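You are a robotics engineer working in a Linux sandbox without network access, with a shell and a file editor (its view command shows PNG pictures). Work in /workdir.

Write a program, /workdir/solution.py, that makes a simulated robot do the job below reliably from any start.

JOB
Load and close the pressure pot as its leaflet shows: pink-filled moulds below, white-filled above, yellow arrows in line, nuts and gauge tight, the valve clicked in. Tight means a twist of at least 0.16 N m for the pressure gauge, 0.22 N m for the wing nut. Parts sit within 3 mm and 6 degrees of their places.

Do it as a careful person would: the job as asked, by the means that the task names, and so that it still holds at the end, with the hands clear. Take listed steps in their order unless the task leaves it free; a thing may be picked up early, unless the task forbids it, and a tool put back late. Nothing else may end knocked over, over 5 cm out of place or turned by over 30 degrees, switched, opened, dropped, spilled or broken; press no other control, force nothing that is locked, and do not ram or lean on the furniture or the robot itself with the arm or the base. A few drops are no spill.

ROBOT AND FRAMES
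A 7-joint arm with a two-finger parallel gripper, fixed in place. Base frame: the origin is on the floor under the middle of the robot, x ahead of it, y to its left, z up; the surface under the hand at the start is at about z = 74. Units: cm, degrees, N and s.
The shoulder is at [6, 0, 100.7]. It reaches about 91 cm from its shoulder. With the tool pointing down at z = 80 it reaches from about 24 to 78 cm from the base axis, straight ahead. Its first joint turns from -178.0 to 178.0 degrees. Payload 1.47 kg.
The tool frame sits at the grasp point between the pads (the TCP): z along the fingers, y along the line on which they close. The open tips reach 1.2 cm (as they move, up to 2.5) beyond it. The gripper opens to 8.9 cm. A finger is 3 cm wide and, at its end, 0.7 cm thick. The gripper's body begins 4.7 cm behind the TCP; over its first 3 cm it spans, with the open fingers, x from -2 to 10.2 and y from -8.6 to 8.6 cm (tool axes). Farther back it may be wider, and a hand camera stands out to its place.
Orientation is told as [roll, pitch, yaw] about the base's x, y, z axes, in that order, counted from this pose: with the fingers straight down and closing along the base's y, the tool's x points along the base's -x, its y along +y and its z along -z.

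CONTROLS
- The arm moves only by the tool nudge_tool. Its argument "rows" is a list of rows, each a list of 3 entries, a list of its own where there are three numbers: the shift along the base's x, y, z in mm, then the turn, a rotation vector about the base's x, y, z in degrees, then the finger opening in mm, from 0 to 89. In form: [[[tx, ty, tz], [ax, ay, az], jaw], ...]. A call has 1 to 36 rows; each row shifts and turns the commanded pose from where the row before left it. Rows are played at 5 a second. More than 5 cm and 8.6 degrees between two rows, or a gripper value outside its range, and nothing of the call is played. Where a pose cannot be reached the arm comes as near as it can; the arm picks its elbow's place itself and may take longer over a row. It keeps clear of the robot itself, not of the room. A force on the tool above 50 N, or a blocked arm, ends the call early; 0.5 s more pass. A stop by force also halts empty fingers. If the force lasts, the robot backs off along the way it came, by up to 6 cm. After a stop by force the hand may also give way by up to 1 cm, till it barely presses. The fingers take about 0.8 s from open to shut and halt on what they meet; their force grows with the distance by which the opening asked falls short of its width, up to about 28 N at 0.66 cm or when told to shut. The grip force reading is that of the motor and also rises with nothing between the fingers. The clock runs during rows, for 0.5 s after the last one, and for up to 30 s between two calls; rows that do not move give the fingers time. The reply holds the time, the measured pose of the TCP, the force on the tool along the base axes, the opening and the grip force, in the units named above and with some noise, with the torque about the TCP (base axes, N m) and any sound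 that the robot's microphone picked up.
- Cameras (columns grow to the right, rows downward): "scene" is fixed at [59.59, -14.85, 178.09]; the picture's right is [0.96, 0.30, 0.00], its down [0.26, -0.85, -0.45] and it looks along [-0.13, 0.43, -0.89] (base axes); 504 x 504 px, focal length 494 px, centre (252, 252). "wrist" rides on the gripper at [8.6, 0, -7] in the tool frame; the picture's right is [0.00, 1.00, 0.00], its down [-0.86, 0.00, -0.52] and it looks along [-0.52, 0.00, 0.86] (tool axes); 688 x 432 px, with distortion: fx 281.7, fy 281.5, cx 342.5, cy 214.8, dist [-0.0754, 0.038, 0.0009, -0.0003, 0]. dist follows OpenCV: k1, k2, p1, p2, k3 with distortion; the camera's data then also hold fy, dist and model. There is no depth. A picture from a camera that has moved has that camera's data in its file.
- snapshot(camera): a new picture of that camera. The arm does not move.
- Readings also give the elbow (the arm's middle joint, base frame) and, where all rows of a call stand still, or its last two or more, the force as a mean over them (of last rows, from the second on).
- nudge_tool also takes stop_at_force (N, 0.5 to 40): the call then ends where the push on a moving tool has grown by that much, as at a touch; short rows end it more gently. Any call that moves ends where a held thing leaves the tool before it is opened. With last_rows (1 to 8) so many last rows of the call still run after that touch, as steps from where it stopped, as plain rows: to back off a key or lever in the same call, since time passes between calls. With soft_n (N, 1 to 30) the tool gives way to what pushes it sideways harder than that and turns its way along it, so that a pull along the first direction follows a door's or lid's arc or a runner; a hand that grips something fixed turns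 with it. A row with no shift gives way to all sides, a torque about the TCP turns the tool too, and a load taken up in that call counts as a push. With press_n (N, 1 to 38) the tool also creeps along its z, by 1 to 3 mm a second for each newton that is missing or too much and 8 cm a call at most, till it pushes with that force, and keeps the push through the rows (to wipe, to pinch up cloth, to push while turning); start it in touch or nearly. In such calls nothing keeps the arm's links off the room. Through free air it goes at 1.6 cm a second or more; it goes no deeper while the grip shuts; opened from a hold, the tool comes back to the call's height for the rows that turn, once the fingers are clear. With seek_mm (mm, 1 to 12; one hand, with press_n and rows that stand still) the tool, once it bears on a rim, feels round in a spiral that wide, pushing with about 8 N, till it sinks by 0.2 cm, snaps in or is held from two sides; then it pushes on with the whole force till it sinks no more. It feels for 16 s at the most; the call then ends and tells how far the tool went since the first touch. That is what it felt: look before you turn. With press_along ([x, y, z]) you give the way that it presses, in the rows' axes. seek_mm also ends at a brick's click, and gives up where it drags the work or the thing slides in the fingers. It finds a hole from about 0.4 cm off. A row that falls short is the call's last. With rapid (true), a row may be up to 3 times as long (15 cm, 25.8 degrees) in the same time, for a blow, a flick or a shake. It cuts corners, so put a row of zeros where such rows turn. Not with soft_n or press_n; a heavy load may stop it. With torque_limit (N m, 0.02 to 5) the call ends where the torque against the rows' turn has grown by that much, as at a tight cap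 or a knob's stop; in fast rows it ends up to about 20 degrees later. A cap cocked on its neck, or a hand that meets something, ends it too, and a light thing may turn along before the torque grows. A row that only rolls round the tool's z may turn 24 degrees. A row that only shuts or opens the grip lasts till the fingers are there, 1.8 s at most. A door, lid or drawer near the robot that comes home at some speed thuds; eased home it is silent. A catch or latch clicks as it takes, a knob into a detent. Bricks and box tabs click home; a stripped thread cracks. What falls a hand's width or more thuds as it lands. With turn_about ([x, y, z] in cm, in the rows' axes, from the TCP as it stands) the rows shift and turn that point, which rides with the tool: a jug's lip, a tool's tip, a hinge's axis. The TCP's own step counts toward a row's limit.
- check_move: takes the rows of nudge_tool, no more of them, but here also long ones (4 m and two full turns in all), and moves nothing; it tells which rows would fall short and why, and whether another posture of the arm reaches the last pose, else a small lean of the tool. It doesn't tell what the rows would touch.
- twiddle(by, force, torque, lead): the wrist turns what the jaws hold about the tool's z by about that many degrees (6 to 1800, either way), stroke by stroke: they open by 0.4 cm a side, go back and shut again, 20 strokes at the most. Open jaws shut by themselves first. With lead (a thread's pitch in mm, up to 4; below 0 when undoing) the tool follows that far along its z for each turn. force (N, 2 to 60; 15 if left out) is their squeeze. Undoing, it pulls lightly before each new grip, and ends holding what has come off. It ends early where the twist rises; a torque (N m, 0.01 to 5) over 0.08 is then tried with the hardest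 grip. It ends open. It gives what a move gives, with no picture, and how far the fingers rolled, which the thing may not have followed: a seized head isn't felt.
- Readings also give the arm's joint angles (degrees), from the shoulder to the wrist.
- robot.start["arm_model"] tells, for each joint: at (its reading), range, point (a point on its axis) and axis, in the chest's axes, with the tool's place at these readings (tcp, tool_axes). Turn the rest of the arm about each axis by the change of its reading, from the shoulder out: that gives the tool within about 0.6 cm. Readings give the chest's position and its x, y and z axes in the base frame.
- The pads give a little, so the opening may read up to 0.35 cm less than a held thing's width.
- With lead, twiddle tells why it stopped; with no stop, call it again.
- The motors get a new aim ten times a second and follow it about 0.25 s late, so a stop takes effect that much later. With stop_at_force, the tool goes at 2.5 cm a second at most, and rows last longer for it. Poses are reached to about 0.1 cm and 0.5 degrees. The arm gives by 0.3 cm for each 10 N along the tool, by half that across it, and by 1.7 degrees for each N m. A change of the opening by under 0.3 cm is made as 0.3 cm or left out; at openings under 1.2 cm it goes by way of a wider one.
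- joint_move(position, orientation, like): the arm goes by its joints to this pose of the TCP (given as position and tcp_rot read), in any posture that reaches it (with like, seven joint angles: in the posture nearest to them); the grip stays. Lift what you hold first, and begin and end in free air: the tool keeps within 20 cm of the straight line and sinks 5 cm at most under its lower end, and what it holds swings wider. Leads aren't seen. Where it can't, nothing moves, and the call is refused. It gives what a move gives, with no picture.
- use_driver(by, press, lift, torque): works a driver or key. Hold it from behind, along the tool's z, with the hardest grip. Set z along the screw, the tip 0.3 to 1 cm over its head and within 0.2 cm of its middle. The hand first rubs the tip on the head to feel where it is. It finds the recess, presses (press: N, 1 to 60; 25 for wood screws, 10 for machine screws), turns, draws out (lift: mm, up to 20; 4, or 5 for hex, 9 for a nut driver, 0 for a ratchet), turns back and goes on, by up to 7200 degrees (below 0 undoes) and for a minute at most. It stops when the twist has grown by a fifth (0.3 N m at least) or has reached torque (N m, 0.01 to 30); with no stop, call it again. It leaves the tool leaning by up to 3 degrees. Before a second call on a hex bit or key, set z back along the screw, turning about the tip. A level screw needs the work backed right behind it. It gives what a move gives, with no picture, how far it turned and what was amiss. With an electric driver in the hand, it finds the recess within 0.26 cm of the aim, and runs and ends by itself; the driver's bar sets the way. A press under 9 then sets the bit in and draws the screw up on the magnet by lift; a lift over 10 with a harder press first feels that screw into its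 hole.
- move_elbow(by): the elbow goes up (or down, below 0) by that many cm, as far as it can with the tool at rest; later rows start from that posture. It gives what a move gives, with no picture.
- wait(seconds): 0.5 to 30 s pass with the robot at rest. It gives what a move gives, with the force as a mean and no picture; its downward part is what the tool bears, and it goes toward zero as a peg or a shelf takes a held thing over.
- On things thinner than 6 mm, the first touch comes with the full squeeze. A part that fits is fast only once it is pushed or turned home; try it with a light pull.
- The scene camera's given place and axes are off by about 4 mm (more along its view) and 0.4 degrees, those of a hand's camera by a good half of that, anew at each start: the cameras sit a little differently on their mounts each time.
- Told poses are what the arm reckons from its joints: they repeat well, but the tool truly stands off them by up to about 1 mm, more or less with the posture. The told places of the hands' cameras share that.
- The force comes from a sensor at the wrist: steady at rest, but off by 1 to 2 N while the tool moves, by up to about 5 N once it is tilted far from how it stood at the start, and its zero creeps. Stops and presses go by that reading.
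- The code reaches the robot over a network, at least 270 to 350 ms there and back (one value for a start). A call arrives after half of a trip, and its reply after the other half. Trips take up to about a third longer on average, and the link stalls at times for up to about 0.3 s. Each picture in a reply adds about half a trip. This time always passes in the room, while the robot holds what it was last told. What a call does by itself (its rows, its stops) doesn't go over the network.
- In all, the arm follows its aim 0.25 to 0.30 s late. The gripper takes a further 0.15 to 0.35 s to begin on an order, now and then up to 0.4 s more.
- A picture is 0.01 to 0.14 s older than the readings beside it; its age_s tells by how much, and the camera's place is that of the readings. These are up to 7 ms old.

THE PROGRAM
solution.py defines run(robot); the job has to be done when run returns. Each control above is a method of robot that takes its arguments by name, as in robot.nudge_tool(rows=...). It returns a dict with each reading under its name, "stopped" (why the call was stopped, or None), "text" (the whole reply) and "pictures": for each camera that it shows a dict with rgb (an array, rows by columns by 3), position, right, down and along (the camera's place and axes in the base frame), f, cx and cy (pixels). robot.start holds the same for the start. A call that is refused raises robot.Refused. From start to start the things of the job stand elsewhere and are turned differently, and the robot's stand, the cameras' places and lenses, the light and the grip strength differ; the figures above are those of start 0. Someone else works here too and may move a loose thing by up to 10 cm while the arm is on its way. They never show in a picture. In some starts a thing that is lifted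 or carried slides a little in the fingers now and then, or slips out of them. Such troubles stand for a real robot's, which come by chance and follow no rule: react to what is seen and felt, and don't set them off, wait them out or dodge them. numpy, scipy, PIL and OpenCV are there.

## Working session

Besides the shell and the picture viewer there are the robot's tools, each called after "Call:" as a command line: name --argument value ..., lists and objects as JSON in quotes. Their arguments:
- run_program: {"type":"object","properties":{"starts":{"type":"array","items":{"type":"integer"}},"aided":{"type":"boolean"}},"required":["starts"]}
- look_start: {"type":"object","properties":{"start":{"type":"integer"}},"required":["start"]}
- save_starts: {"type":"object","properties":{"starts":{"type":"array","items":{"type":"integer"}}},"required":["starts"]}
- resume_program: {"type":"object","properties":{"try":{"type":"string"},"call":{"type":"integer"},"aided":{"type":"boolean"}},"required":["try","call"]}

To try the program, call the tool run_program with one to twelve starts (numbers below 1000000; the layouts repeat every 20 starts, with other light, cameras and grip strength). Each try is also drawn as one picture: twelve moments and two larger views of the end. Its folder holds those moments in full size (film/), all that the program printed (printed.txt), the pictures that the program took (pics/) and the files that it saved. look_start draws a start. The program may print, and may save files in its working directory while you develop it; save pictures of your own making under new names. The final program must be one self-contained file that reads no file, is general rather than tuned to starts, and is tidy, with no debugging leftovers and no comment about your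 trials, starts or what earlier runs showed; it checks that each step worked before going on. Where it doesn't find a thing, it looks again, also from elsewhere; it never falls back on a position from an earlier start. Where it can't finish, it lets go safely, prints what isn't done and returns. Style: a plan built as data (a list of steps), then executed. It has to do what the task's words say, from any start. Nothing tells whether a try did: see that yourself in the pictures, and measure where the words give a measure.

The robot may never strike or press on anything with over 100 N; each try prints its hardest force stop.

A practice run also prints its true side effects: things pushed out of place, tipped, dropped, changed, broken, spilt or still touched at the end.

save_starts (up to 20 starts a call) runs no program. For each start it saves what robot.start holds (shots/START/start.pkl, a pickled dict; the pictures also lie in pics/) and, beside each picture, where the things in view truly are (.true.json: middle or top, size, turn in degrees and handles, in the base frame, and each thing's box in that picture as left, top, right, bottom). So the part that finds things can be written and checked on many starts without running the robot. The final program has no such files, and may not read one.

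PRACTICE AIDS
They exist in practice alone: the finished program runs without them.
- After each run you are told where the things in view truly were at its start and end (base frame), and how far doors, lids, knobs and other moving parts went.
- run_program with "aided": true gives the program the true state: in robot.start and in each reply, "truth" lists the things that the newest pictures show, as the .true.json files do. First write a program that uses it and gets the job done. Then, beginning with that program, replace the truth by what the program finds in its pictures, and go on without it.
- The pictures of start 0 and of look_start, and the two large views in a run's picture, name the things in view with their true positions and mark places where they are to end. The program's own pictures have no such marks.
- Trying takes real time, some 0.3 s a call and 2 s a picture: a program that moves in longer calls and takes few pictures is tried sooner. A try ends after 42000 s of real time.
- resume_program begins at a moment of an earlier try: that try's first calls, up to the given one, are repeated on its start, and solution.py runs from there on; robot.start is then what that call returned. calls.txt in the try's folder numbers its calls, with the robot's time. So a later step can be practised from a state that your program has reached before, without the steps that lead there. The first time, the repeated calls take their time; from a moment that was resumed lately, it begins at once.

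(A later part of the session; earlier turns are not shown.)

```bash
cd /workdir && ls runs | tail -12 && dev/lg 036_start938 22 26 c | head -150
```

```text
035_start850
035_start875
035_start880
035_start901
036_start1005
036_start1026
036_start1047
036_start917
036_start938
036_start942
036_start963
036_start984
STEP 22 put the valve in its port call 1134 t2189 cpu91 mb278
   c1135 2191s nudge 2r (0 0 20.0) 0° j50  > (34.03 40.31 91.95) F(.5 .2 -.3) Tz-.01 w5.04  
   c1136 2192s nudge 1r (0 0 0) 0° j89  > (33.98 40.30 91.92) F(.5 .2 -.2) Tz0.00 w8.88  
   c1137 2194s joint  > (59.07 7.36 91.99) F(.6 .7 -.5) Tz-.03 w8.88  
   c1138 2199s nudge 6r (0 0 -93.4) 0° j89 {sf12} > (59.07 7.46 82.60) F(.9 .5 -.7) Tz-.01 w8.88  
 = locate (62.62 8.07 75.10) pink0.00 err()
 = next_carry w2.2 final1 tilt 52>38
   c1140 2202s nudge 5r (0 0 73.4) 0° j89  > (58.99 7.44 89.95) F(.8 .7 -.7) Tz-.03 w8.88  
   c1141 2204s joint  > (56.89 11.42 85.89) F(.5 .1 -.4) Tz-.02 w8.88  
   c1142 2206s joint  > (61.34 9.59 90.01) F(.5 .3 -.5) Tz-.05 w8.88  
   c1143 2208s nudge 1r (0 0 0) 0° j36  > (61.31 9.57 89.94) F(.4 .3 -.5) Tz-.04 w3.60  
   c1144 2213s nudge 6r (0 0 -101.2) 0° j36 {sf12} > (61.28 9.64 79.85) F(.9 .2 -.4) Tz-.08 w3.60  
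  fit#164 pick valve [1145] s0.95 n122 d(.03 -.02 0) (0 0 -.2) 
   c1146 2215s nudge 1r (.6 -.6 -7.2) 0° j36  > (61.33 9.55 79.14) F(.8 .2 -.2) Tz-.06 w3.60  
   c1147 2219s nudge 19r (.1 .4 -27.0) 0° j36 {sf3} > (61.39 9.55 76.66) F(.7 .5 .1) Tz-.08 w3.60 STOPF19
   c1148 2220s nudge 1r (0 0 .7) 0° j36  > (61.39 9.53 76.66) F(.8 .4 -.1) Tz-.08 w3.60  
   c1149 2222s nudge 1r (0 0 0) 0° j0  > (61.36 9.54 76.78) F(.7 .2 -.3) Tz-.08 w2.16  
   c1150 2223s wait {'seconds': .5} > (61.37 9.54 76.78) F(.8 .3 -.5) Tz-.09 w2.16  
   c1151 2225s nudge 6r (0 0 20.0) 0° j0 {sf4} > (61.34 9.53 78.72) F(.8 .5 -1.0) Tz-.09 w2.11  
 > fit_in valve
  fit#165 sight valve [1152] s0.16 n87 d(.01 -.01 .01) (.1 .1 0) 
   c1153 2227s nudge 1r (0 0 10.0) 0° j0  > (61.34 9.52 79.71) F(.7 .3 -.6) Tz-.07 w2.11  
   c1154 2232s nudge 10r (-68.9 57.9 0) 0° j0 {sf8} > (54.39 15.38 79.73) F(.9 .1 -.7) Tz-.08 w2.11  
   c1155 2234s nudge 9r (0 0 162.2) 0° j0  > (54.42 15.39 96.00) F(.7 .2 -1.1) Tz-.07 w2.11  
   c1156 2236s joint  > (50.42 20.51 91.67) F(.4 .1 -.6) Tz-.02 w2.11  
   c1157 2238s joint  > (48.48 35.41 95.96) F(.3 -.1 -.4) Tz0.00 w2.11  
   c1158 2241s nudge 4r (0 0 -60.7) 0° j0 {sf12} > (48.42 35.38 89.88) F(.5 .2 -.5) Tz0.05 w2.11  
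  fit#166 sight valve [1159] s0.08 n87 d(-.02 .02 .02) (.4 .5 0) 
  fit#167 track_pot lid [1159] s0.73 n158 d(.17 -.12 0) (0 0 .3) 
   c1160 2243s nudge 3r (1.8 -.5 -6.0) 0° j0 {sf4} > (48.60 35.32 89.28) F(.4 .4 -.3) Tz0.05 w2.11  
   c1161 2246s nudge 9r (0 .1 -13.5) 0° j0 {sf4} > (48.60 35.39 88.84) F(.3 .2 .1) Tz0.03 w2.11 STOPF6
 = lower .44
 > feel_in
   c1162 2253s nudge 5r (0 0 0) 0° j0 {'press_n': 8, 'seek_mm': 3} > (48.11 35.55 88.03) F(.3 .4 -.1) Tz0.02 w2.11 stopped in row 5: it sank and bears again, or is held from two sides;  stop
 = feel_in True -.32
   c1163 2255s nudge 1r (0 0 0) 0° j36  > (48.11 35.55 88.03) F(.3 .1 -.1) Tz0.02 w3.60  
   c1164 2256s nudge 4r (0 0 38.3) 0° j36  > (48.16 35.57 91.83) F(.5 -.1 -.1) Tz0.01 w3.60  
   c1165 2258s nudge 1r (0 0 0) 0° j89  > (48.13 35.59 91.84) F(.5 -.1 -.2) Tz0.01 w8.83  
   c1166 2260s joint  > (47.68 35.93 95.48) F(.3 -.1 -.3) Tz0.00 w8.83  
   c1168 2264s joint  > (46.27 37.44 95.52) F(.5 -.1 -.3) Tz0.00 w8.83  
  fit#168 track_pot lid [1167, 1169] s0.90 n370 d(-.16 .05 0) (0 0 -.3) 
  fit#169 inspect valve [1167, 1169] s0.56 n190 d(-.20 0 -1.13) (-5.0 -14.6 -.4) 
 = inspect s0.56 tilt14.5
 = confirm off(-.57 .17 -1.45)
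STEP 23 press the valve till it clicks call 1169 t2264 cpu93 mb278
   c1170 2268s joint  > (47.97 35.82 95.85) F(.6 .1 -.3) Tz0.00 w8.83  
   c1172 2272s joint  > (46.63 37.31 95.83) F(.4 .2 -.3) Tz0.00 w8.83  
  fit#170 track_pot lid [1171, 1173] s0.93 n361 d(.03 -.02 0) (0 0 -.1) 
  fit#171 inspect valve [1171, 1173] s0.51 n190 d(-.09 .02 -.72) (-3.1 -9.4 -1.3) 
 = inspect s0.51 tilt9.9
 > press_valve valve
 > touch
   c1174 2274s joint  > (46.49 36.34 91.44) F(.5 .1 .1) Tz0.00 w8.83  
   c1175 2276s nudge 1r (0 0 0) 0° j0  > (46.49 36.34 91.46) F(.7 .3 -.1) Tz0.00 w0.00  
   c1176 2277s nudge 1r (0 -.5 -8.0) 0° j0  > (46.54 36.24 90.66) F(.2 .3 -.1) Tz-.01 w0.00  
   c1177 2281s nudge 17r (-.5 .5 -13.0) 0° j0 {sf4} > (46.52 36.26 89.96) F(.3 .2 .4) Tz0.00 w0.00 STOPF14
 = touch .001 tilt 0
   c1178 2282s nudge 1r (4.1 -1.2 -2.2) 0° j0  > (46.92 36.19 90.04) F(-.1 .8 4.2) Tz-.01 w0.00  
   c1179 2283s nudge 1r (.1 -.5 -2.2) 0° j0  > (46.94 36.23 90.04) F(-.5 1.2 6.6) Tz-.01 w0.00  
   c1180 2284s nudge 1r (-.1 -.9 -2.2) 0° j0  > (47.05 36.18 90.08) F(-1.1 .6 10.9) Tz0.00 w0.00  
   c1181 2285s nudge 1r (-1.2 -.4 -2.2) 0° j0  > (46.89 36.27 90.03) F(-2.3 .9 12.9) Tz0.00 w0.00  
   c1182 2286s nudge 1r (.4 -1.3 -2.2) 0° j0  > (47.06 36.17 90.04) F(-1.4 1.2 15.8) Tz0.00 w0.00  
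   c1183 2287s nudge 1r (-1.3 -.3 -2.2) 0° j0  > (46.78 36.30 89.97) F(-3.5 2.4 17.5) Tz-.01 w0.00  
   c1184 2288s nudge 1r (1.5 -1.6 -2.2) 0° j0  > (47.11 36.10 90.04) F(-1.2 2.0 21.0) Tz-.01 w0.00  
   c1185 2289s nudge 1r (-1.8 .4 -2.2) 0° j0  > (47.02 36.18 90.03) F(-2.4 1.4 24.1) Tz-.01 w0.00  
   c1186 2290s nudge 1r (-.9 -.4 -2.2) 0° j0  > (46.79 36.29 89.98) F(-4.0 1.5 26.5) Tz0.01 w0.00  
   c1187 2291s nudge 1r (1.4 -1.5 -2.2) 0° j0  > (46.77 36.30 89.97) F(-6.8 2.0 29.1) Tz0.04 w0.00  
   c1188 2292s nudge 1r (1.6 -1.6 -2.2) 0° j0  > (48.00 35.50 89.92) F(9.0 -2.7 26.7) Tz-.03 w0.00  
   c1189 2293s nudge 1r (-10.7 6.4 -2.2) 0° j0  > (46.03 36.68 89.24) F(-2.8 3.3 24.5) Tz0.01 w0.00  
   c1190 2295s nudge 3r (2.4 7.3 19.2) 1° j0  > (46.03 36.67 89.20) F(.4 .1 -.3) Tz0.00 w0.00  
   c1191 2296s nudge 3r (0 0 25.0) 0° j0  > (46.04 36.63 91.75) F(.6 .2 -.5) Tz0.00 w0.00  
 = press_valve None 0
   c1192 2298s nudge 1r (0 0 0) 0° j89  > (46.03 36.63 91.75) F(.6 .1 -.6) Tz0.00 w8.88  
   c1193 2302s joint  > (47.97 35.80 95.84) F(.1 .1 -.6) Tz0.00 w8.88  
   c1195 2306s joint  > (46.70 37.25 95.81) F(.3 -.1 -.5) Tz0.00 w8.88  
  fit#172 track_pot lid [1194, 1196] s0.92 n358 d(-.01 .02 0) (0 0 0) 
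  fit#173 inspect valve [1194, 1196] s0.49 n193 d(-.03 -.03 -.70) (2.4 -5.9 -1.9) 
 = inspect s0.49 tilt6.3
!! TROUBLE the valve does not sit in its place
 > put_back
   c1197 2309s nudge 4r (0 0 30.0) 0° j89  > (46.68 37.24 98.83) F(.7 .2 -.3) Tz0.00 w8.88  
 > find_pot
   c1198 2312s joint  > (44.99 39.01 102.91) F(.6 .4 -.5) Tz-.02 w8.88  
   c1200 2317s joint  > (43.16 40.73 102.94) F(.6 0 -.5) Tz0.02 w8.88  
  fit#174 track_pot lid [1199, 1201] s0.96 n389 d(.04 -.01 0) (0 0 0) 
   c1202 2321s joint  > (47.93 35.78 95.11) F(.5 .1 -.3) Tz0.00 w8.88  
   c1204 2325s joint  > (46.66 37.28 95.14) F(.6 0 -.2) Tz0.00 w8.88  
  fit#175 track_pot lid [1203, 1205] s0.91 n357 d(-.04 .02 0) (0 0 .1) 
  fit#176 inspect valve [1203, 1205] s0.48 n194 d(.01 0 .01) (-.3 1.7 -1.2) 
 = inspect s0.48 tilt4.6
 > press_valve valve
 > touch
   c1206 2327s joint  > (46.77 36.06 91.53) F(.6 .1 .1) Tz0.00 w8.88  
   c1207 2329s nudge 1r (0 0 0) 0° j0  > (46.73 36.07 91.50) F(.7 0 -.2) Tz0.00 w0.00  
   c1208 2330s nudge 1r (.1 0 -7.9) 0° j0  > (46.78 36.12 90.78) F(.2 0 -.1) Tz0.00 w0.00  
   c1209 2335s nudge 18r (-.4 -.5 -13.7) 0° j0 {sf4} > (46.71 36.06 89.27) F(.5 -.1 -.1) Tz0.00 w0.00  
 = touch -.737 tilt 0
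   c1210 2336s nudge 1r (.1 .3 -.7) 0° j0  > (46.81 36.09 89.18) F(.5 0 -.3) Tz0.00 w0.00  
   c1211 2337s nudge 3r (0 0 25.0) 0° j0  > (46.73 36.14 91.72) F(.3 -.3 -.4) Tz0.00 w0.00  
 = press_valve None 0
   c1212 2339s nudge 1r (0 0 0) 0° j89  > (46.75 36.12 91.72) F(.3 -.4 -.3) Tz-.01 w8.88  
   c1213 2344s joint  > (48.01 35.73 95.12) F(.7 0 -.4) Tz0.00 w8.88  
   c1215 2347s joint  > (46.68 37.26 95.08) F(.4 0 -.4) Tz0.00 w8.88  
  fit#177 track_pot lid [1214, 1216] s0.92 n356 d(0 -.02 0) (0 0 0) 
  fit#178 inspect valve [1214, 1216] s0.50 n194 d(.03 0 .06) (-.3 2.4 -1.4) 
 = inspect s0.50 tilt4.0
 = confirm off(-.02 -.02 -.17)
STEP 24 put the gauge in its port call 1216 t2347 cpu94 mb278
   c1217 2350s joint  > (53.43 21.36 88.00) F(.9 .4 -.5) Tz0.06 w8.88  
   c1218 2352s nudge 3r (0 0 -31.7) 0° j89 {sf12} > (53.38 21.45 84.84) F(.5 .5 -.5) Tz0.03 w8.88  
 = locate (55.19 24.57 76.75) pink0.00 err()
 = next_carry w4.1 final1 tilt 0>0
   c1220 2359s joint  > (55.20 24.60 83.96) F(.2 0 -.2) Tz0.00 w8.88  
   c1221 2360s nudge 1r (0 0 0) 0° j54  > (55.19 24.57 83.96) F(.3 .2 -.7) Tz0.00 w5.41  
   c1222 2362s nudge 2r (0 0 -22.0) 0° j54 {sf12} > (55.12 24.53 81.73) F(.6 -.3 -.2) Tz0.00 w5.41  
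  fit#180 pick gauge [1223] s0.84 n160 d(.12 -.05 0) (0 0 .1) 
   c1224 2364s nudge 1r (1.9 -.2 -6.8) 0° j54  > (55.39 24.56 81.09) F(.6 0 -.3) Tz0.00 w5.41  
   c1225 2366s nudge 7r (-.8 -.5 -19.6) 1° j54 {sf6} > (55.32 24.43 79.10) F(.6 -.1 -.3) Tz0.00 w5.41  
   c1226 2368s nudge 1r (0 0 0) 0° j0  > (55.33 24.44 79.14) F(.6 -.1 -.2) Tz0.00 w4.16  
   c1227 2369s wait {'seconds': .5} > (55.33 24.44 79.14) F(.6 -.2 -.1) Tz0.00 w4.16  
   c1228 2371s nudge 6r (0 0 20.0) 0° j0 {sf4} > (55.30 24.46 81.11) F(.6 0 -1.0) Tz0.00 w4.16  
 > fit_in gauge
  fit#181 sight gauge [1229] s0.69 n105 d(-.05 .09 .01) (.2 .1 0) 
   c1230 2374s nudge 7r (0 0 128.4) 0° j0  > (55.27 24.43 93.25) F(.3 -.1 -.6) Tz-.01 w2.37 stopped in row 7: the held thing left the tool; the commanded pose is  stopped in row 7: the held 
!! TROUBLE stopped in row 7: the held thing left the tool; the commanded pose is now the measured one
 > put_back
!! TROUBLE the gauge slipped out
   c1231 2376s nudge 1r (0 0 0) 0° j34  > (55.31 24.45 93.27) F(.4 .2 -.4) Tz-.01 w3.39  
   c1232 2377s nudge 4r (0 0 30.0) 0° j34  > (55.21 24.43 96.25) F(.7 .3 -.4) Tz0.00 w3.39  
 > find_pot
   c1233 2379s nudge 1r (0 0 0) 0° j89  > (55.22 24.44 96.23) F(.6 .3 -.4) Tz0.00 w8.88  
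   c1234 2382s joint  > (45.11 38.89 102.88) F(.6 .2 -.7) Tz-.01 w8.88  
   c1236 2387s joint  > (43.21 40.69 102.90) F(.7 .1 -.7) Tz0.04 w8.88  
  fit#182 track_pot lid [1235, 1237] s0.96 n390 d(.04 .01 0) (0 0 -.1) 
   c1238 2390s joint  > (51.91 22.86 91.90) F(.6 .3 -.6) Tz0.02 w8.88  
   c1240 2393s joint  > (57.86 21.55 91.86) F(.3 .2 -.6) Tz0.00 w8.88  
   c1242 2397s joint  > (54.46 28.39 91.85) F(.5 0 -.7) Tz0.00 w8.88  
  fit#183 search_round gauge [1239, 1241, 1243] s0.26 n464 d(-.03 .04 0) (0 0 -.8) 
  fit#184 search_round gauge [1239, 1241, 1243] s0.33 n71 d(.64 .58 0) (0 0 0) 
  fit#185 search_round gauge [1239, 1241, 1243] s0.16 n400 d(-.38 -.12 0) (0 0 -4.3) 
  fit#186 search_round gauge [1239, 1241, 1243] s0.11 n407 d(.34 -.50 0) (0 0 3.3) 
  fit#187 search_round gauge [1239, 1241, 1243] s0.10 n354 d(-.08 -.27 0) (0 0 .6) 
  fit#188 search_round gauge [1239, 1241, 1243] s0.17 n354 d(-.46 -.54 0) (0 0 -.3) 
  fit#189 search_round gauge [1239, 1241, 1243] s0.73 n464 d(.04 -.03 0) (0 0 1.1) 
  fit#190 search_round gauge [1239, 1241, 1243] s0.35 n56 d(.02 .16 0) (0 0 0) 
  fit#191 search_round gauge [1239, 1241, 1243] s0.19 n400 d(-.40 -.01 0) (0 0 -12.3) 
  fit#192 search_round gauge [1239, 1241, 1243] s0.07 n491 d(.52 -.02 0) (0 0 -2.5) 
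  fit#193 search_round gauge [1239, 1241, 1243] s0.13 n354 d(-.16 -.53 0) (0 0 0) 
  fit#194 search_round gauge [1239, 1241, 1243] s0.07 n329 d(.21 .08 0) (0 0 0) 
  fit#195 search_round gauge [1239, 1241, 1243] s0.35 n464 d(.16 -.16 0) (0 0 1.2) 
```

```bash
cd /workdir && cat src/b_job.py && cat src/a_fasten.py
```

```text
# ---------------------------------------------------------------- the job

class Job:
    """The actions that the plan's steps name. Each raises Trouble unless it has seen or felt that it worked."""

    def __init__(self, robot):
        self.arm = Arm(robot)
        self.mover = Mover(self.arm)
        self.scene = Scene(self.arm, self.mover)
        self.planner = Planner(self.mover)
        self.hand = Hand(self.scene, self.planner)
        self.fastener = Fastener(self.scene, self.planner)

    def survey(self):
        self.scene.survey()

    def calibrate(self):
        """Feels the floor of a tray to set the arm's heights right, and then measures the base."""
        scene = self.scene
        scene.locate(scene.base)
        tool = self.planner.fingertips_on(scene.base.pose @ shift(-TRAY_X, 0, TRAY_FLOOR), scene.relief())
        excess = self.mover.touch(tool, scene.relief())
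        if not self.arm.stopped or abs(excess) > 0.55:
            raise Trouble('the base is not felt where it was seen')
        self.arm.correct_height(excess)
        scene.calibrate()

    def choose(self, seat):
        """The loose part that is to go into a seat: one that has fallen, else the nearest."""
        loose = self.scene.loose(seat.kind)
        for thing in loose:
            if not any(other.pink == seat.pink for other in loose):
                self.scene.locate(thing)
        fitting = [thing for thing in loose if thing.pink == seat.pink]
        if not fitting:
            raise Trouble('no mould with the right filling is to be seen')
        return min(fitting, key=lambda thing: (not thing.fallen, apart(thing.pose, self.scene.seat_pose(seat))))

    def install(self, seat):
        """Brings a part to its seat, by way of the table where it needs a new grip."""
        scene, hand, thing = self.scene, self.hand, self.choose(seat)
        for _ in range(10):
            scene.locate(thing)
            if thing.pink != seat.pink:
                thing = self.choose(seat)
                continue
            if thing.kind is BARREL:
                ends = [Thing(BARREL, pose) for pose in (thing.pose, thing.pose @ BARREL_OVERTURNED)]
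                thing.pose = min(ends, key=lambda end: self.access(end, scene.known(thing)).min()).pose
            blocker = self.blocker(thing)
            if blocker:
                self.move_aside(blocker)
                continue
            seats = scene.seat_pose(seat) @ turn(Z, np.arange(0, 360, seat.period or 15))
            move = self.planner.next_carry(thing, seats, scene.relief(thing), scene.table)
            if not hand.pick(thing, move):
                continue
            if hand.held_fast():
                hand.let_go()
                return self.confirm(thing, seat)
            if move.final:
                hand.fit_in(move.goal, seat)
                return self.confirm(thing, seat)
            hand.set_down(move.goal)
        raise Trouble(f'the {seat.kind.name} does not come to lie so that it can be fitted')

    def confirm(self, thing, seat):
        """Makes sure that a part sits in its seat, and gives the part. A thread has shown that by holding it there."""
        fit = Fit(thing.pose, 1.0, 0) if thing.kind.thread else self.scene.inspect(thing, seat.support)
        place = self.scene.seat_pose(seat)
        yaw = heading((inverse(place) @ fit.pose)[:3, 0])
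        twisted = wrapped(yaw, seat.period) if seat.period else 0
        seated = Thing(thing.kind, place @ turn(Z, yaw - twisted))
        thing.pose = fit.pose
        off, lean = thing.middle - seated.middle, angle_between(fit.pose[:3, 2], Z)
        snug = (fit.support > 0.4 and length(off[:2]) < 0.3 + np.radians(lean) * thing.kind.middle[2] and off[2] < 0.22
                and abs(twisted) < 5 and lean < seat.lean)
        if not (length(off) < 1.2 if thing.kind.thread else snug):
            raise Trouble(f'the {thing.kind.name} does not sit in its place')
        thing.pose, thing.seat = seated.pose, seat
        return thing

    def access(self, thing, others):
        """The costs of a thing's grips where it lies among the others."""
        return self.planner.grip_costs(thing.kind.grips, thing.pose[None], Relief(others))[0]

    def blocker(self, thing):
        """A loose part that leaves the hand no way to a thing, if there is one."""
        scene = self.scene
        if np.isinf(self.access(thing, scene.known(thing)).min()):
            loose = [other for other in scene.known(thing) if other.kind.grips and not other.seat]
            for other in sorted(loose, key=lambda other: length(other.middle - thing.middle) - other.kind.radius)[:4]:
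                if self.access(thing, scene.known(thing, other)).min() < np.inf:
                    return other
        return None

    def move_aside(self, thing):
        self.scene.locate(thing)
        move = self.planner.relocation(thing, self.scene.relief(thing), self.scene.table)
        if self.hand.pick(thing, move):
            self.hand.set_down(move.goal)

    def make_room(self, seats):
        """Moves small parts away that would be hard to get at once these seats are taken."""
        scene = self.scene
        coming = [Thing(seat.kind, scene.seat_pose(seat)) for seat in seats]
        for thing in 2 * (scene.loose(NUT) + scene.loose(VALVE) + scene.loose(GAUGE)):
            now, later = self.access(thing, scene.known(thing)), self.access(thing, scene.known(thing) + coming)
            if later.min() > 2.5 and np.isfinite(later).sum() < np.isfinite(now).sum():
                self.move_aside(thing)

    def run_down(self, seat):
        """Spins a nut down its stud till it is nearly on the lid."""
        nut, thread = self.scene.occupant(seat) or self.install(seat), NUT.thread
        self.fastener.screw(nut, self.fastener.fork(nut), thread.free, 0.1)
        if not self.fastener.sight_nut(nut) and self.scene.inspect(nut).support < 0.4:
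            nut.seat, nut.turned = None, 0.0
            raise Trouble('the wing nut has come off its stud')
        turns = (self.scene.seat_pose(seat)[2, 3] - nut.pose[2, 3]) / thread.pitch
        if 360 * turns < thread.free / 2:
            nut.turned = 360 * max(turns, 0)
            raise Trouble('the wing nut does not run down its stud')

    def tighten(self, seats, twist):
        """Turns the nuts crosswise, half a turn at a time, till each has met the twist."""
        nuts, fastener = [self.scene.occupant(seat) for seat in seats], self.fastener
        while nuts:
            if max(nut.turned for nut in nuts) > NUT.thread.most:
                raise Trouble('a wing nut turns without getting tight')
            nuts = [nut for nut in nuts if not fastener.screw(nut, fastener.pliers(nut), nut.turned + 180, twist)]

    def click_valve(self):
        """Presses the valve, and makes sure that it has sunk into its catch."""
        valve = self.scene.occupant(VALVE_PORT)
        self.fastener.press_valve(valve, self.scene.inspect(valve, LID_SEAT).pose)
        self.confirm(valve, VALVE_HOME)

    def tighten_gauge(self, twist):
        gauge = self.scene.occupant(GAUGE_PORT)
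        if not self.fastener.screw(gauge, self.fastener.clamp(gauge), GAUGE.thread.most, twist):
            raise Trouble('the gauge turns without getting tight')

    def withdraw(self):
        self.scene.look(place_of(self.scene.base.pose) + 12 * Z, 32, 30)

    def recovery(self):
        """What is done after trouble, before the step is tried anew."""
        return [self.hand.put_back, self.hand.get_clear] + [self.scene.find_pot] * (self.scene.table is not None)


Step = namedtuple('Step', 'text action arguments', defaults=[()])

PLAN = [
    Step('find the parts', Job.survey),
    Step('measure the base', Job.calibrate),
    *[Step('put a pink-filled mould on the base', Job.install, [seat]) for seat in LOWER_TRAYS],
    Step('stand the shelf over them', Job.install, [SHELF_SEAT]),
    *[Step('put a white-filled mould on the shelf', Job.install, [seat]) for seat in UPPER_TRAYS],
    Step('make room round the pot', Job.make_room, [[BARREL_SEAT, LID_SEAT, *NUT_SEATS]]),
    Step('put the barrel on', Job.install, [BARREL_SEAT]),
    Step('put the seal on the barrel', Job.install, [SEAL_SEAT]),
    Step('put the lid on with the arrows in line', Job.install, [LID_SEAT]),
    *[step for seat in NUT_SEATS for step in (Step('put a wing nut on its stud', Job.install, [seat]),
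                                              Step('run the wing nut down', Job.run_down, [seat]))],
    Step('snug the wing nuts up crosswise', Job.tighten, [NUT_SEATS, 0.15]),
    Step('tighten the wing nuts crosswise', Job.tighten, [NUT_SEATS, 0.33]),
    Step('go over the wing nuts once more', Job.tighten, [NUT_SEATS, 0.33]),
    Step('put the valve in its port', Job.install, [VALVE_PORT]),
    Step('press the valve till it clicks', Job.click_valve),
    Step('put the gauge in its port', Job.install, [GAUGE_PORT]),
    Step('screw the gauge tight', Job.tighten_gauge, [0.25]),
    Step('take the hand away', Job.withdraw),
]
ATTEMPTS = 8


def attempt(robot, action, *arguments):
    """Runs an action. Gives what went wrong, if anything did."""
    try:
        action(*arguments)
    except (Trouble, robot.Refused) as trouble:
        return str(trouble)


def perform(robot, job, step):
    """Does one step, anew after trouble. Gives the last trouble if it could not be done."""
    for _ in range(ATTEMPTS):
        trouble = attempt(robot, step.action, job, *step.arguments)
        if trouble is None:
            return None
        for action in job.recovery():
            attempt(robot, action)
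    return trouble


def run(robot):
    job = Job(robot)
    for number, step in enumerate(PLAN):
        trouble = perform(robot, job, step)
        if trouble:
            print(f'Stopped: {trouble}. Not done:', '; '.join(left.text for left in PLAN[number:]))
            return
    print('The pressure pot is loaded and closed.')
# ---------------------------------------------------------------- fastening

Wrench = namedtuple('Wrench', 'tool_at first last opening squeeze width slack give')
"""A way to turn a part: the tool's pose by angle, the free arc, the jaws' openings,
the angle by which the part always lags, and the angle by which it lags more under load."""

BACK_OFF = shift(z=-3.2)


class Fastener:
    """Turns the nuts and the gauge and presses the valve home. Angles count clockwise, the way that tightens."""

    def __init__(self, scene, planner):
        self.scene, self.planner, self.arm, self.mover = scene, planner, scene.arm, scene.mover

    def free_arc(self, tool_at, opening, thing):
        """The first and last angle of the longest arc on which the tool's poses are in reach and clear."""
        angles = np.arange(0, 360, 10.0)
        margin, joints, _ = self.mover.rate(tool_at(angles), hand_skin(opening), self.scene.relief(thing))
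        spare = self.mover.chain.solve(tool_at(angles) @ BACK_OFF)[1]
        order = np.roll(np.arange(36), -joints[:, 6].argmin())
        free = np.r_[False, ((margin >= 0) & (spare > 4) & (np.abs(joints[:, 6]) < 155))[order], False]
        starts, ends = np.flatnonzero(np.diff(free)).reshape(-1, 2).T
        if not len(starts):
            return 0.0, 0.0
        best = (ends - starts).argmax()
        return angles[order[starts[best]]], angles[order[starts[best]]] + 10.0 * (ends - starts - 1)[best]

    def fork(self, nut):
        """The fingers as a loose fork round a nut's wings, leaning as little as the reach allows."""
        centre = place_of(raised(self.scene.seat_pose(nut.seat), 0.6))
        across = unit(np.cross(centre - self.mover.chain.shoulder, Z))
        astride = HAND_DOWN @ shift(z=0.8 - tip_reach(2.2))
        for lean in range(0, 25, 3):
            def tool_at(angles):
                return shift(*centre) @ turn(across, lean) @ turn(-Z, angles) @ astride
            first, last = self.free_arc(tool_at, 5.0, nut)
            if last - first >= 220:
                return Wrench(tool_at, first, (first + last + 220) / 2, 5.0, 2.2, 2.2, 29, 0)
        raise Trouble('a wing nut is out of reach')

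    def pliers(self, nut):
        """The fingers shut on a nut's boss. Under load they slip till they bear on the wings."""
        return self.fork(nut)._replace(squeeze=0.0, width=1.65, slack=0, give=21)

    def clamp(self, gauge):
        """The fingers shut on the gauge's head, tilted as little as the reach allows."""
        axis = shift(*place_of(raised(self.scene.seat_pose(gauge.seat), -min(gauge.turned / 3600, 0.3))))
        for tilt in (0, 10, 20, 30):
            grip = pinches((0, 0, 2.9), 4.12, 5.2, (0,), (tilt,), 0.9)[0]

            def tool_at(angles):
                return axis @ turn(-Z, angles) @ grip.pose
            first, last = self.free_arc(tool_at, grip.opening, gauge)
            if last - first >= 140 - 3 * tilt:
                return Wrench(tool_at, first, last, grip.opening, 0.0, grip.width, 0, 0)
        raise Trouble('the gauge is out of reach')

    def sight_nut(self, nut):
        """Measures from above how a nut's wings stand and how far down it is. False if it doesn't show on its stud."""
        view = self.scene.view()
        if not self.scene.track_pot(LID_SEAT, [view]):
            raise Trouble('the pot has moved')
        starts = [nut.pose @ turn(Z, yaw) @ shift(z=rise) for yaw, rise in zip(*grid(range(0, 180, 20), (0, 0.4)))]
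        fit = max((fit_edges(NUT, start, [view], (0.05, 0.05, 0.2, 0, 0, 10), None, (6, 3, 2)) for start in starts),
                  key=lambda fit: fit.support)
        if fit.support > 0.5:
            x, y, _ = place_of(self.scene.seat_pose(nut.seat))
            nut.pose = shift(x, y, fit.pose[2, 3]) @ turn(Z, heading(fit.pose[:3, 0]))
        return fit.support > 0.5

    def first_angle(self, thing, wrench):
        """Where a stroke begins. On a nut the pads have to stand along the wings."""
        latest = wrench.last - 44
        return latest - (latest + heading(thing.pose[:3, 0])) % 180 if thing.kind is NUT else wrench.first

    def approach(self, thing, wrench):
        """Sets the open fingers round the part, and gives their angle."""
        arm, angle = self.arm, self.first_angle(thing, wrench)
        self.mover.travel(wrench.tool_at(angle) @ BACK_OFF, self.scene.relief(), opening=wrench.opening)
        if thing.kind is NUT and self.sight_nut(thing):
            seen = self.first_angle(thing, wrench)
            angle = self.sweep(lambda angles: wrench.tool_at(angles) @ BACK_OFF, angle, seen, 21)
        arm.close_in(wrench.tool_at(angle) @ shift(z=-2.5))
        if not arm.close_in(wrench.tool_at(angle), 0.4, stop_at_force=8):
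            raise Trouble(f'the fingers met something beside the {thing.kind.name}')
        return angle

    def twist(self, thing):
        """The torque that the tool meets about a part's axis."""
        return (self.arm.torque + np.cross(place_of(self.arm.pose - thing.pose) / 100, self.arm.force))[2]

    def sweep(self, tool_at, start, end, step, **options):
        """Turns the tool from one angle toward another, and gives the angle that it came to."""
        rolls_only = angle_between(tool_at(0.0)[:3, 2], tool_at(90.0)[:3, 2]) < 0.01
        count = int(abs(end - start) / min(step, 21 if rolls_only else 7)) + 1
        if self.arm.follow(tool_at(np.linspace(start, end, count + 1)[1:]), **options):
            return end
        if 'torque' not in self.arm.stopped and 'left the tool' not in self.arm.stopped:
            raise Trouble(self.arm.stopped)
        angles = np.linspace(start, end, 600)
        return angles[length(rotation_vector(tool_at(angles) @ inverse(self.arm.pose))).argmin()]

    def stroke(self, tool_at, angle, end, step, twist, meter):
        """Turns toward the end angle, creeping once there is resistance. Gives the angle and the twist there."""
        readings, level, creeps = [0.0, 0.0], 0.0, 0
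        while angle < end and level < twist:
            if creeps > 0 or level > 0.08:
                angle, creeps = self.sweep(tool_at, angle, angle + 1.5, 3), creeps - 1
            else:
                angle, creeps = self.sweep(tool_at, angle, end, step, torque_limit=0.12), 18
            readings.append(meter())
            level = max(np.mean(readings[-3:]), readings[-1] - 0.18)
        return angle, level

    def screw(self, thing, wrench, until, twist):
        """Turns a part, stroke by stroke, till it has gone `until` degrees in all. True if it meets the twist first."""
        arm, thread = self.arm, thing.kind.thread
        angle = self.approach(thing, wrench)
        offset = place_of(arm.aim - wrench.tool_at(angle))
        while True:
            start, idle = angle, self.twist(thing)
            sinking = thread.pitch / 360 * (thing.kind is GAUGE and thing.turned < 1100)

            def tool_at(angles):
                return shift(*offset) @ shift(z=-sinking * (angles - start)) @ wrench.tool_at(angles)

            arm.set_jaw(wrench.squeeze)
            if abs(arm.width - wrench.width) > 0.5:
                raise Trouble(f'the fingers did not close properly on the {thing.kind.name}')
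            goal = min(until, thread.free) if thing.turned < thread.free - 5 else until
            end = min(wrench.last, start + wrench.slack + goal - thing.turned)
            angle, level = self.stroke(tool_at, start, end, 21 if goal <= thread.free else 3, twist,
                                       lambda: self.twist(thing) - idle)
            went = max(angle - start - wrench.slack - wrench.give * (level > 0.1), 0)
            thing.turned += went
            thing.pose = thing.pose @ turn(-Z, went) @ shift(z=-thread.pitch * went / 360)
            arm.set_jaw(wrench.opening)
            if level >= twist or thing.turned > until - 5 - wrench.give:
                arm.go(arm.aim @ BACK_OFF, 1.0)
                return level >= twist
            offset, restart = offset - Z * sinking * went, self.first_angle(thing, wrench)
            angle = self.sweep(lambda angles: shift(*offset) @ wrench.tool_at(angles), angle, restart, 21)

    def press_valve(self, valve, seen):
        """Sets the shut fingertips on the valve's cap where it was seen, draws it upright and presses it home."""
        cap = shift(z=VALVE_HEIGHT)
        home = self.scene.seat_pose(VALVE_HOME) @ cap
        tool = self.planner.fingertips_on(home, self.scene.relief(valve))
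        self.mover.touch(shift(*place_of(seen @ cap - home)) @ tool, self.scene.relief())
        self.arm.push_down(raised(tool, -0.4), 40)
        self.arm.go(raised(self.arm.aim, 2.5), 1.0)
```

```bash
cd /workdir && grep -n -B4 -A2 "passed its limit" runs/036_*/log.txt runs/035_*/log.txt | cut -c1-330
```

```text
runs/036_start1047/log.txt-1715-   c1171 2277s nudge 1r (-0.4 -0.4 -2.2) 0° j0  > (63.42 46.23 91.27) F(0.6 1.6 16.2) Tz-0.02 w0.00  
runs/036_start1047/log.txt-1716-   c1172 2278s nudge 1r (-0.2 -0.5 -2.2) 0° j0  > (63.41 46.21 91.25) F(0.8 1.3 18.1) Tz-0.01 w0.00  
runs/036_start1047/log.txt-1717-   c1173 2280s nudge 1r (-0.1 -0.3 -2.2) 0° j0  > (63.43 46.24 91.23) F(1.0 1.4 19.4) Tz-0.01 w0.00  
runs/036_start1047/log.txt-1718-   c1174 2281s nudge 1r (-0.3 -0.6 -2.2) 0° j0  > (63.41 46.19 91.19) F(0.8 1.8 21.0) Tz-0.02 w0.00  
runs/036_start1047/log.txt:1719:   c1175 2282s nudge 1r (-0.1 -0.1 -2.2) 0° j0  > (63.43 46.16 90.86) F(0.4 0.3 0.5) Tz-0.01 w0.00 stopped in row 1: the force on the tool passed its limit at 50 N (the  heard: snap
runs/036_start1047/log.txt-1720-   c1176 2283s nudge 1r (0.0 0.0 0.0) 0° j0  > (63.44 46.19 90.86) F(0.3 0.4 0.7) Tz-0.03 w0.00  
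runs/036_start1047/log.txt-1721-   c1177 2284s nudge 3r (0.0 0.0 25.0) 0° j0  > (63.42 46.17 93.26) F(0.3 0.1 0.2) Tz-0.01 w0.00  
--
runs/036_start917/log.txt-1854-   c1225 2438s nudge 1r (-0.4 -0.9 -2.2) 0° j0  > (51.58 19.77 90.79) F(-2.4 -0.9 15.0) Tz-0.02 w0.00  
runs/036_start917/log.txt-1855-   c1226 2440s nudge 1r (-0.4 -0.4 -2.2) 0° j0  > (51.56 19.71 90.77) F(-2.9 -0.7 17.7) Tz-0.01 w0.00  
runs/036_start917/log.txt-1856-   c1227 2441s nudge 1r (-0.2 0.2 -2.2) 0° j0  > (51.61 19.78 90.71) F(-4.2 -1.4 21.0) Tz-0.02 w0.00  
runs/036_start917/log.txt-1857-   c1228 2442s nudge 1r (-0.7 -0.5 -2.2) 0° j0  > (51.56 19.71 90.66) F(-4.0 -1.0 23.2) Tz-0.02 w0.00  
runs/036_start917/log.txt:1858:   c1229 2443s nudge 1r (-0.2 0.2 -2.2) 0° j0  > (51.60 19.69 90.32) F(0.3 0.4 0.2) Tz-0.02 w0.00 stopped in row 1: the force on the tool passed its limit at 50 N (the  heard: snap
runs/036_start917/log.txt-1859-   c1230 2444s nudge 1r (0.0 0.0 0.0) 0° j0  > (51.55 19.74 90.32) F(0.4 0.4 -0.5) Tz-0.02 w0.00  
runs/036_start917/log.txt-1860-   c1231 2446s nudge 3r (0.0 0.0 25.0) 0° j0  > (51.55 19.72 92.80) F(0.1 0.6 -0.5) Tz-0.02 w0.00  
--
runs/036_start942/log.txt-1686-   c1131 2303s nudge 1r (-0.2 0.3 -2.2) 0° j0  > (54.00 32.20 90.76) F(-2.5 -1.5 8.7) Tz-0.02 w0.00  
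runs/036_start942/log.txt-1687-   c1132 2304s nudge 1r (-0.2 -0.3 -2.2) 0° j0  > (53.98 32.24 90.75) F(-2.6 -1.1 11.4) Tz-0.02 w0.00  
runs/036_start942/log.txt-1688-   c1133 2305s nudge 1r (0.0 -0.7 -2.2) 0° j0  > (54.04 32.21 90.71) F(-3.7 -1.6 15.3) Tz-0.01 w0.00  
runs/036_start942/log.txt-1689-   c1134 2306s nudge 1r (-0.6 -0.4 -2.2) 0° j0  > (53.99 32.17 90.68) F(-3.5 -1.9 16.7) Tz-0.01 w0.00  
runs/036_start942/log.txt:1690:   c1135 2308s nudge 1r (-0.1 0.0 -2.2) 0° j0  > (53.99 32.08 90.31) F(-1.4 -0.5 1.4) Tz0.00 w0.00 stopped in row 1: the force on the tool passed its limit at 50 N (the  heard: snap
runs/036_start942/log.txt-1691-   c1136 2309s nudge 1r (0.0 0.0 0.0) 0° j0  > (53.99 32.09 90.31) F(-0.9 0.4 0.6) Tz-0.01 w0.00  
runs/036_start942/log.txt-1692-   c1137 2310s nudge 3r (0.0 0.0 25.0) 0° j0  > (53.96 32.05 92.82) F(-1.1 0.2 0.4) Tz-0.01 w0.00  
--
runs/035_start901/log.txt-15-   c15 49s joint  > (59.43 18.78 83.99) F(0.1 -0.2 0.0) Tz0.01 w8.88  
runs/035_start901/log.txt-16-   c16 52s nudge 1r (0.0 0.0 0.0) 0° j0  > (59.46 18.81 84.05) F(0.1 0.2 -0.1) Tz0.00 w0.00  
runs/035_start901/log.txt-17-   c17 54s nudge 3r (0.0 0.0 -42.4) 0° j0 {'stop_at_force': 12} > (59.47 18.71 79.76) F(0.3 0.1 0.1) Tz0.01 w0.00  
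runs/035_start901/log.txt-18-   c18 56s nudge 1r (-0.1 0.5 -8.0) 0° j0  > (59.44 18.83 78.97) F(0.2 0.1 0.0) Tz0.00 w0.00  
runs/035_start901/log.txt:19:   c19 58s nudge 9r (0.2 -0.7 -13.1) 0° j0 {'stop_at_force': 4} > (59.43 18.74 78.26) F(0.5 -0.3 1.0) Tz0.00 w0.00 stopped in row 7: the force on the tool passed its limit at 50 N (the  
runs/035_start901/log.txt-20- = touch 0.004 tilt 0
runs/035_start901/log.txt-21-   c20 60s nudge 4r (0.0 0.0 57.4) 0° j0  > (59.40 18.75 84.03) F(0.1 0.3 -0.5) Tz0.00 w0.00  
```

```bash
cd /workdir && ls runs/036_start938 runs/036_start938/film | head -50; cat src/9_hand.py
```

```text
runs/036_start938:
calls.txt
film
film.png
log.txt
meta.pkl
pics
printed.txt
solution.py

runs/036_start938/film:
00_0s.png
01_77s.png
02_128s.png
03_237s.png
04_367s.png
05_585s.png
06_849s.png
07_1044s.png
08_1291s.png
09_1681s.png
10_2080s.png
11_2539s.png
# ---------------------------------------------------------------- handling parts

HELD_FIRMLY = (0.05, 0.02, 0.02, 0.5, 1.5, 0.5)
HELD_LOOSELY = (0.12, 0.03, 0.12, 1.0, 6.0, 1.0)


class Hand:
    """Picks parts up, carries them and puts them down. `hold` is the held part's pose in the tool's axes."""

    def __init__(self, scene, planner):
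        self.scene, self.planner, self.arm, self.mover = scene, planner, scene.arm, scene.mover
        self.thing = self.grip = self.goal = self.hold = self.first_hold = self.origin = None
        self.slid, self.doubted = False, np.eye(4)

    def headroom(self, thing, tool, opening):
        """How far the tool has to draw back from a pose for the fingertips to pass over the thing."""
        top = np.max(carry(thing.pose, thing.kind.rough_skin) @ thing.way_in)
        return top + 1.0 - np.min(carry(tool, hand_skin(opening)) @ thing.way_in)

    def pick(self, thing, move):
        """Takes hold of the thing for a carry. False if it is no longer there when the hand arrives."""
        arm, scene, grip = self.arm, self.scene, move.grip
        self.planner.shunned.append(thing.pose @ grip.pose)
        height = self.headroom(thing, thing.pose @ grip.pose, grip.opening)
        self.mover.travel(raised(thing.pose @ grip.pose, height, thing.way_in), scene.relief(), opening=grip.opening)
        fit = fit_resting(thing.kind, thing.pose, scene.uncovered(thing, [scene.view()]), 0.3)
        if fit.support > 0.55 and not thing.fallen:
            thing.pose = fit.pose
        elif fit.samples > 20 and fit.support < 0.35 and apart(self.doubted, thing.pose) > 0.5:
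            self.doubted = thing.pose
            return False
        tool = thing.pose @ grip.pose
        if not self.reach_down(thing, grip, height) or not self.close_on(grip):
            raise Trouble(f'the fingers did not get hold of the {thing.kind.name}')
        self.planner.shunned.pop()
        self.thing, self.grip, self.goal, self.origin, self.slid = thing, grip, move.goal, thing.pose, False
        self.hold = self.first_hold = inverse(raised(tool, arm.pose[2, 3] - tool[2, 3])) @ thing.pose
        return True

    def reach_down(self, thing, grip, height):
        """Lowers the open fingers to a grip, feeling for the floor if it is close. False if something is in the way."""
        arm, tool, way = self.arm, thing.pose @ grip.pose, thing.way_in
        opened, closed = (carry(tool, hand_skin(opening))[:, 2].min() - thing.lowest
                          for opening in (grip.opening, grip.width or 2.0))
        feel = closed < 0.2
        arm.close_in(raised(tool, height - 0.7, way))
        arm.close_in(raised(tool, -opened - 0.25 if feel else 0), 0.15 if feel else 0.3, stop_at_force=3 if feel else 6)
        if place_of(arm.pose - tool) @ way > 0.3:
            return False
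        return arm.go(raised(arm.aim, opened - closed + 0.03)) if feel else True

    def close_on(self, grip):
        """Shuts the jaws. True if they then stand as wide as the part should make them."""
        self.arm.set_jaw(grip.squeeze)
        self.arm.rest()
        return max(0.3, grip.width - 0.6) < self.arm.width < (grip.width or WIDE_OPEN) + 0.5

    def check_grip(self):
        thing = self.thing
        thing.pose = self.arm.pose @ self.hold
        if self.arm.lost_hold or self.arm.width < max(self.grip.squeeze + 0.12, self.grip.width - 0.7, 0.3):
            under = self.scene.relief(thing).height(carry(thing.pose, thing.kind.rough_skin))
            thing.pose, thing.fallen, self.thing = raised(thing.pose, min(under - thing.lowest, 0)), True, None
            raise Trouble(f'the {thing.kind.name} slipped out')

    def held_fast(self, height=2.0):
        """Lifts the part straight up, and tells whether something keeps it down."""
        low, force = self.arm.pose[2, 3], 4 if self.thing.kind.small else 15
        while not self.arm.go(raised(self.arm.aim, low + height - self.arm.pose[2, 3]), 0.4, stop_at_force=force):
            self.check_grip()
            if self.arm.pose[2, 3] < low + 0.2 or force > 8:
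                return True
            force += 5
        self.check_grip()
        return False

    def sight(self):
        """Measures how the part sits in the fingers, where it may have slid down, and gives the view."""
        self.check_grip()
        view, tool, thing = self.scene.view(), self.arm.pose, self.thing
        pads, expected = tool @ shift(z=tip_reach(self.arm.width) - 0.6), tool @ self.first_hold
        firm = slid = fit_edges(thing.kind, expected, [view], HELD_FIRMLY, pads, (5, 3, 2))
        if firm.support < 0.5:
            slid = max((fit_edges(thing.kind, raised(expected, -drop), [view], HELD_LOOSELY, raised(pads, -drop))
                        for drop in np.arange(0, 1.1, 0.25)), key=lambda fit: fit.support)
        if slid.support > max(firm.support + 0.2, 0.5):
            self.hold = self.first_hold = inverse(tool) @ slid.pose
            self.slid = True
        elif firm.support > 0.45:
            self.hold = inverse(tool) @ firm.pose
        thing.pose = tool @ self.hold
        return view

    def draw_in(self, body, relief):
        """Takes the part low over the table away from the edge, as far as the way is free and this is worth it."""
        angles, lengths = grid(np.arange(0, 360, 20), np.arange(17.0))
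        offsets = turn(Z, angles)[:, :3, 0] * lengths[:, None] + Z
        poses = shift(*offsets.T) @ self.arm.aim
        free = np.logical_and.accumulate(self.mover.rate(poses, body, relief)[0].reshape(-1, 17) >= 0.7, 1).ravel()
        best = np.where(free, inland(self.scene.table, self.thing.middle + offsets) - 0.4 * lengths, -np.inf).argmax()
        if lengths[best] > 2 and self.arm.go(poses[0]):
            self.arm.go(poses[best], 1.0, stop_at_force=8)
        self.check_grip()

    def bring(self, pose):
        """Carries the part to a pose."""
        load, relief = carry(self.hold, self.thing.kind.rough_skin), self.scene.relief(self.thing)
        for _ in range(2):
            if self.thing.lowest < TABLE + 4 and inland(self.scene.table, [self.thing.middle])[0] < 10:
                self.draw_in(np.vstack([hand_skin(round(self.arm.width, 1)), load]), relief)
        self.mover.travel(pose @ inverse(self.hold), relief, load=load)

    def lower(self, pose, clear, beyond):
        """Lowers the part till it touches, between `clear` over the pose and `beyond` under it. Gives its height."""
        self.arm.close_in(raised(pose, clear) @ inverse(self.hold), 0.3, stop_at_force=4)
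        if not self.arm.stopped:
            self.arm.close_in(raised(pose, -beyond) @ inverse(self.hold), 0.15, stop_at_force=4)
        self.check_grip()
        return self.thing.pose[2, 3] - pose[2, 3]

    def let_go(self):
        thing, self.thing = self.thing, None
        self.arm.set_jaw(self.grip.opening)
        height = max(1.0, self.headroom(thing, self.arm.pose, self.grip.opening))
        self.arm.go(raised(self.arm.aim, height, thing.way_in), 1.0)

    def set_down(self, pose):
        """Puts the part on the table."""
        self.bring(raised(pose, 1.5))
        self.lower(pose, 0.7, 0.8)
        self.thing.fallen = not Thing(self.thing.kind, pose).at_rest
        self.let_go()

    def put_back(self):
        """Returns a held part to where it was taken from. Failing that, it is let go where it has a support."""
        if not self.thing:
            return
        self.check_grip()
        self.planner.shunned.append(self.goal @ self.grip.pose)
        try:
            if not self.held_fast():
                return self.set_down(self.origin)
        except Trouble:
            if not self.thing:
                raise
            self.lower(raised(self.thing.pose, TABLE - self.thing.lowest), 0.3, 0.8)
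        self.let_go()

    def get_clear(self):
        """Frees the empty hand from whatever it touches."""
        if not self.thing:
            if self.arm.width > self.arm.jaw + 0.3:
                self.arm.set_jaw(self.arm.width + 1)
            self.arm.go(raised(self.arm.aim, 3.0), 1.0)

    def fit_in(self, pose, seat):
        """Puts the part into a seat, lining the two up in the camera's picture.

        A part with a thread is let go only once the thread holds it against a light pull.
        """
        in_seat = inverse(self.scene.seat_pose(seat)) @ pose
        self.sight()
        self.bring(raised(pose, seat.depth + 0.9))
        for retry in range(4):
            pose = self.line_up(seat, in_seat)
            height = self.lower(pose, seat.depth + 0.3, 0.45)
            sure = height < (0.05 if seat.kind.thread else 0.21) and not self.slid and not retry
            went_in = sure or self.feel_in(pose)
            way_out = pose[2, 3] + seat.depth + 0.9 - self.thing.pose[2, 3]
            if went_in and not seat.kind.thread or self.held_fast(way_out):
                return self.let_go()
        raise Trouble(f'the {seat.kind.name} does not go into its place')

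    def line_up(self, seat, in_seat):
        """Brings the part right over its seat, and gives the pose in which it is to end."""
        for _ in range(3):
            if not self.scene.track_pot(seat.support, [self.sight()]):
                raise Trouble('the pot has moved')
            pose = self.scene.seat_pose(seat) @ in_seat
            hover = raised(pose, seat.depth + 0.9)
            if apart(hover, self.thing.pose) < 0.25:
                break
            self.arm.close_in(hover @ inverse(self.hold), 0.5, stop_at_force=6)
        return pose

    def feel_in(self, pose):
        """Feels round for the way in. True if the part has gone in."""
        self.arm.follow([self.arm.aim] * 5, press_n=8, seek_mm=3, press_along=[0, 0, -1])
        self.check_grip()
        height = self.thing.pose[2, 3] - pose[2, 3]
        return height < 0.27 if 'sank' in (self.arm.stopped or '') else height < 0.17 and not self.thing.kind.small
```

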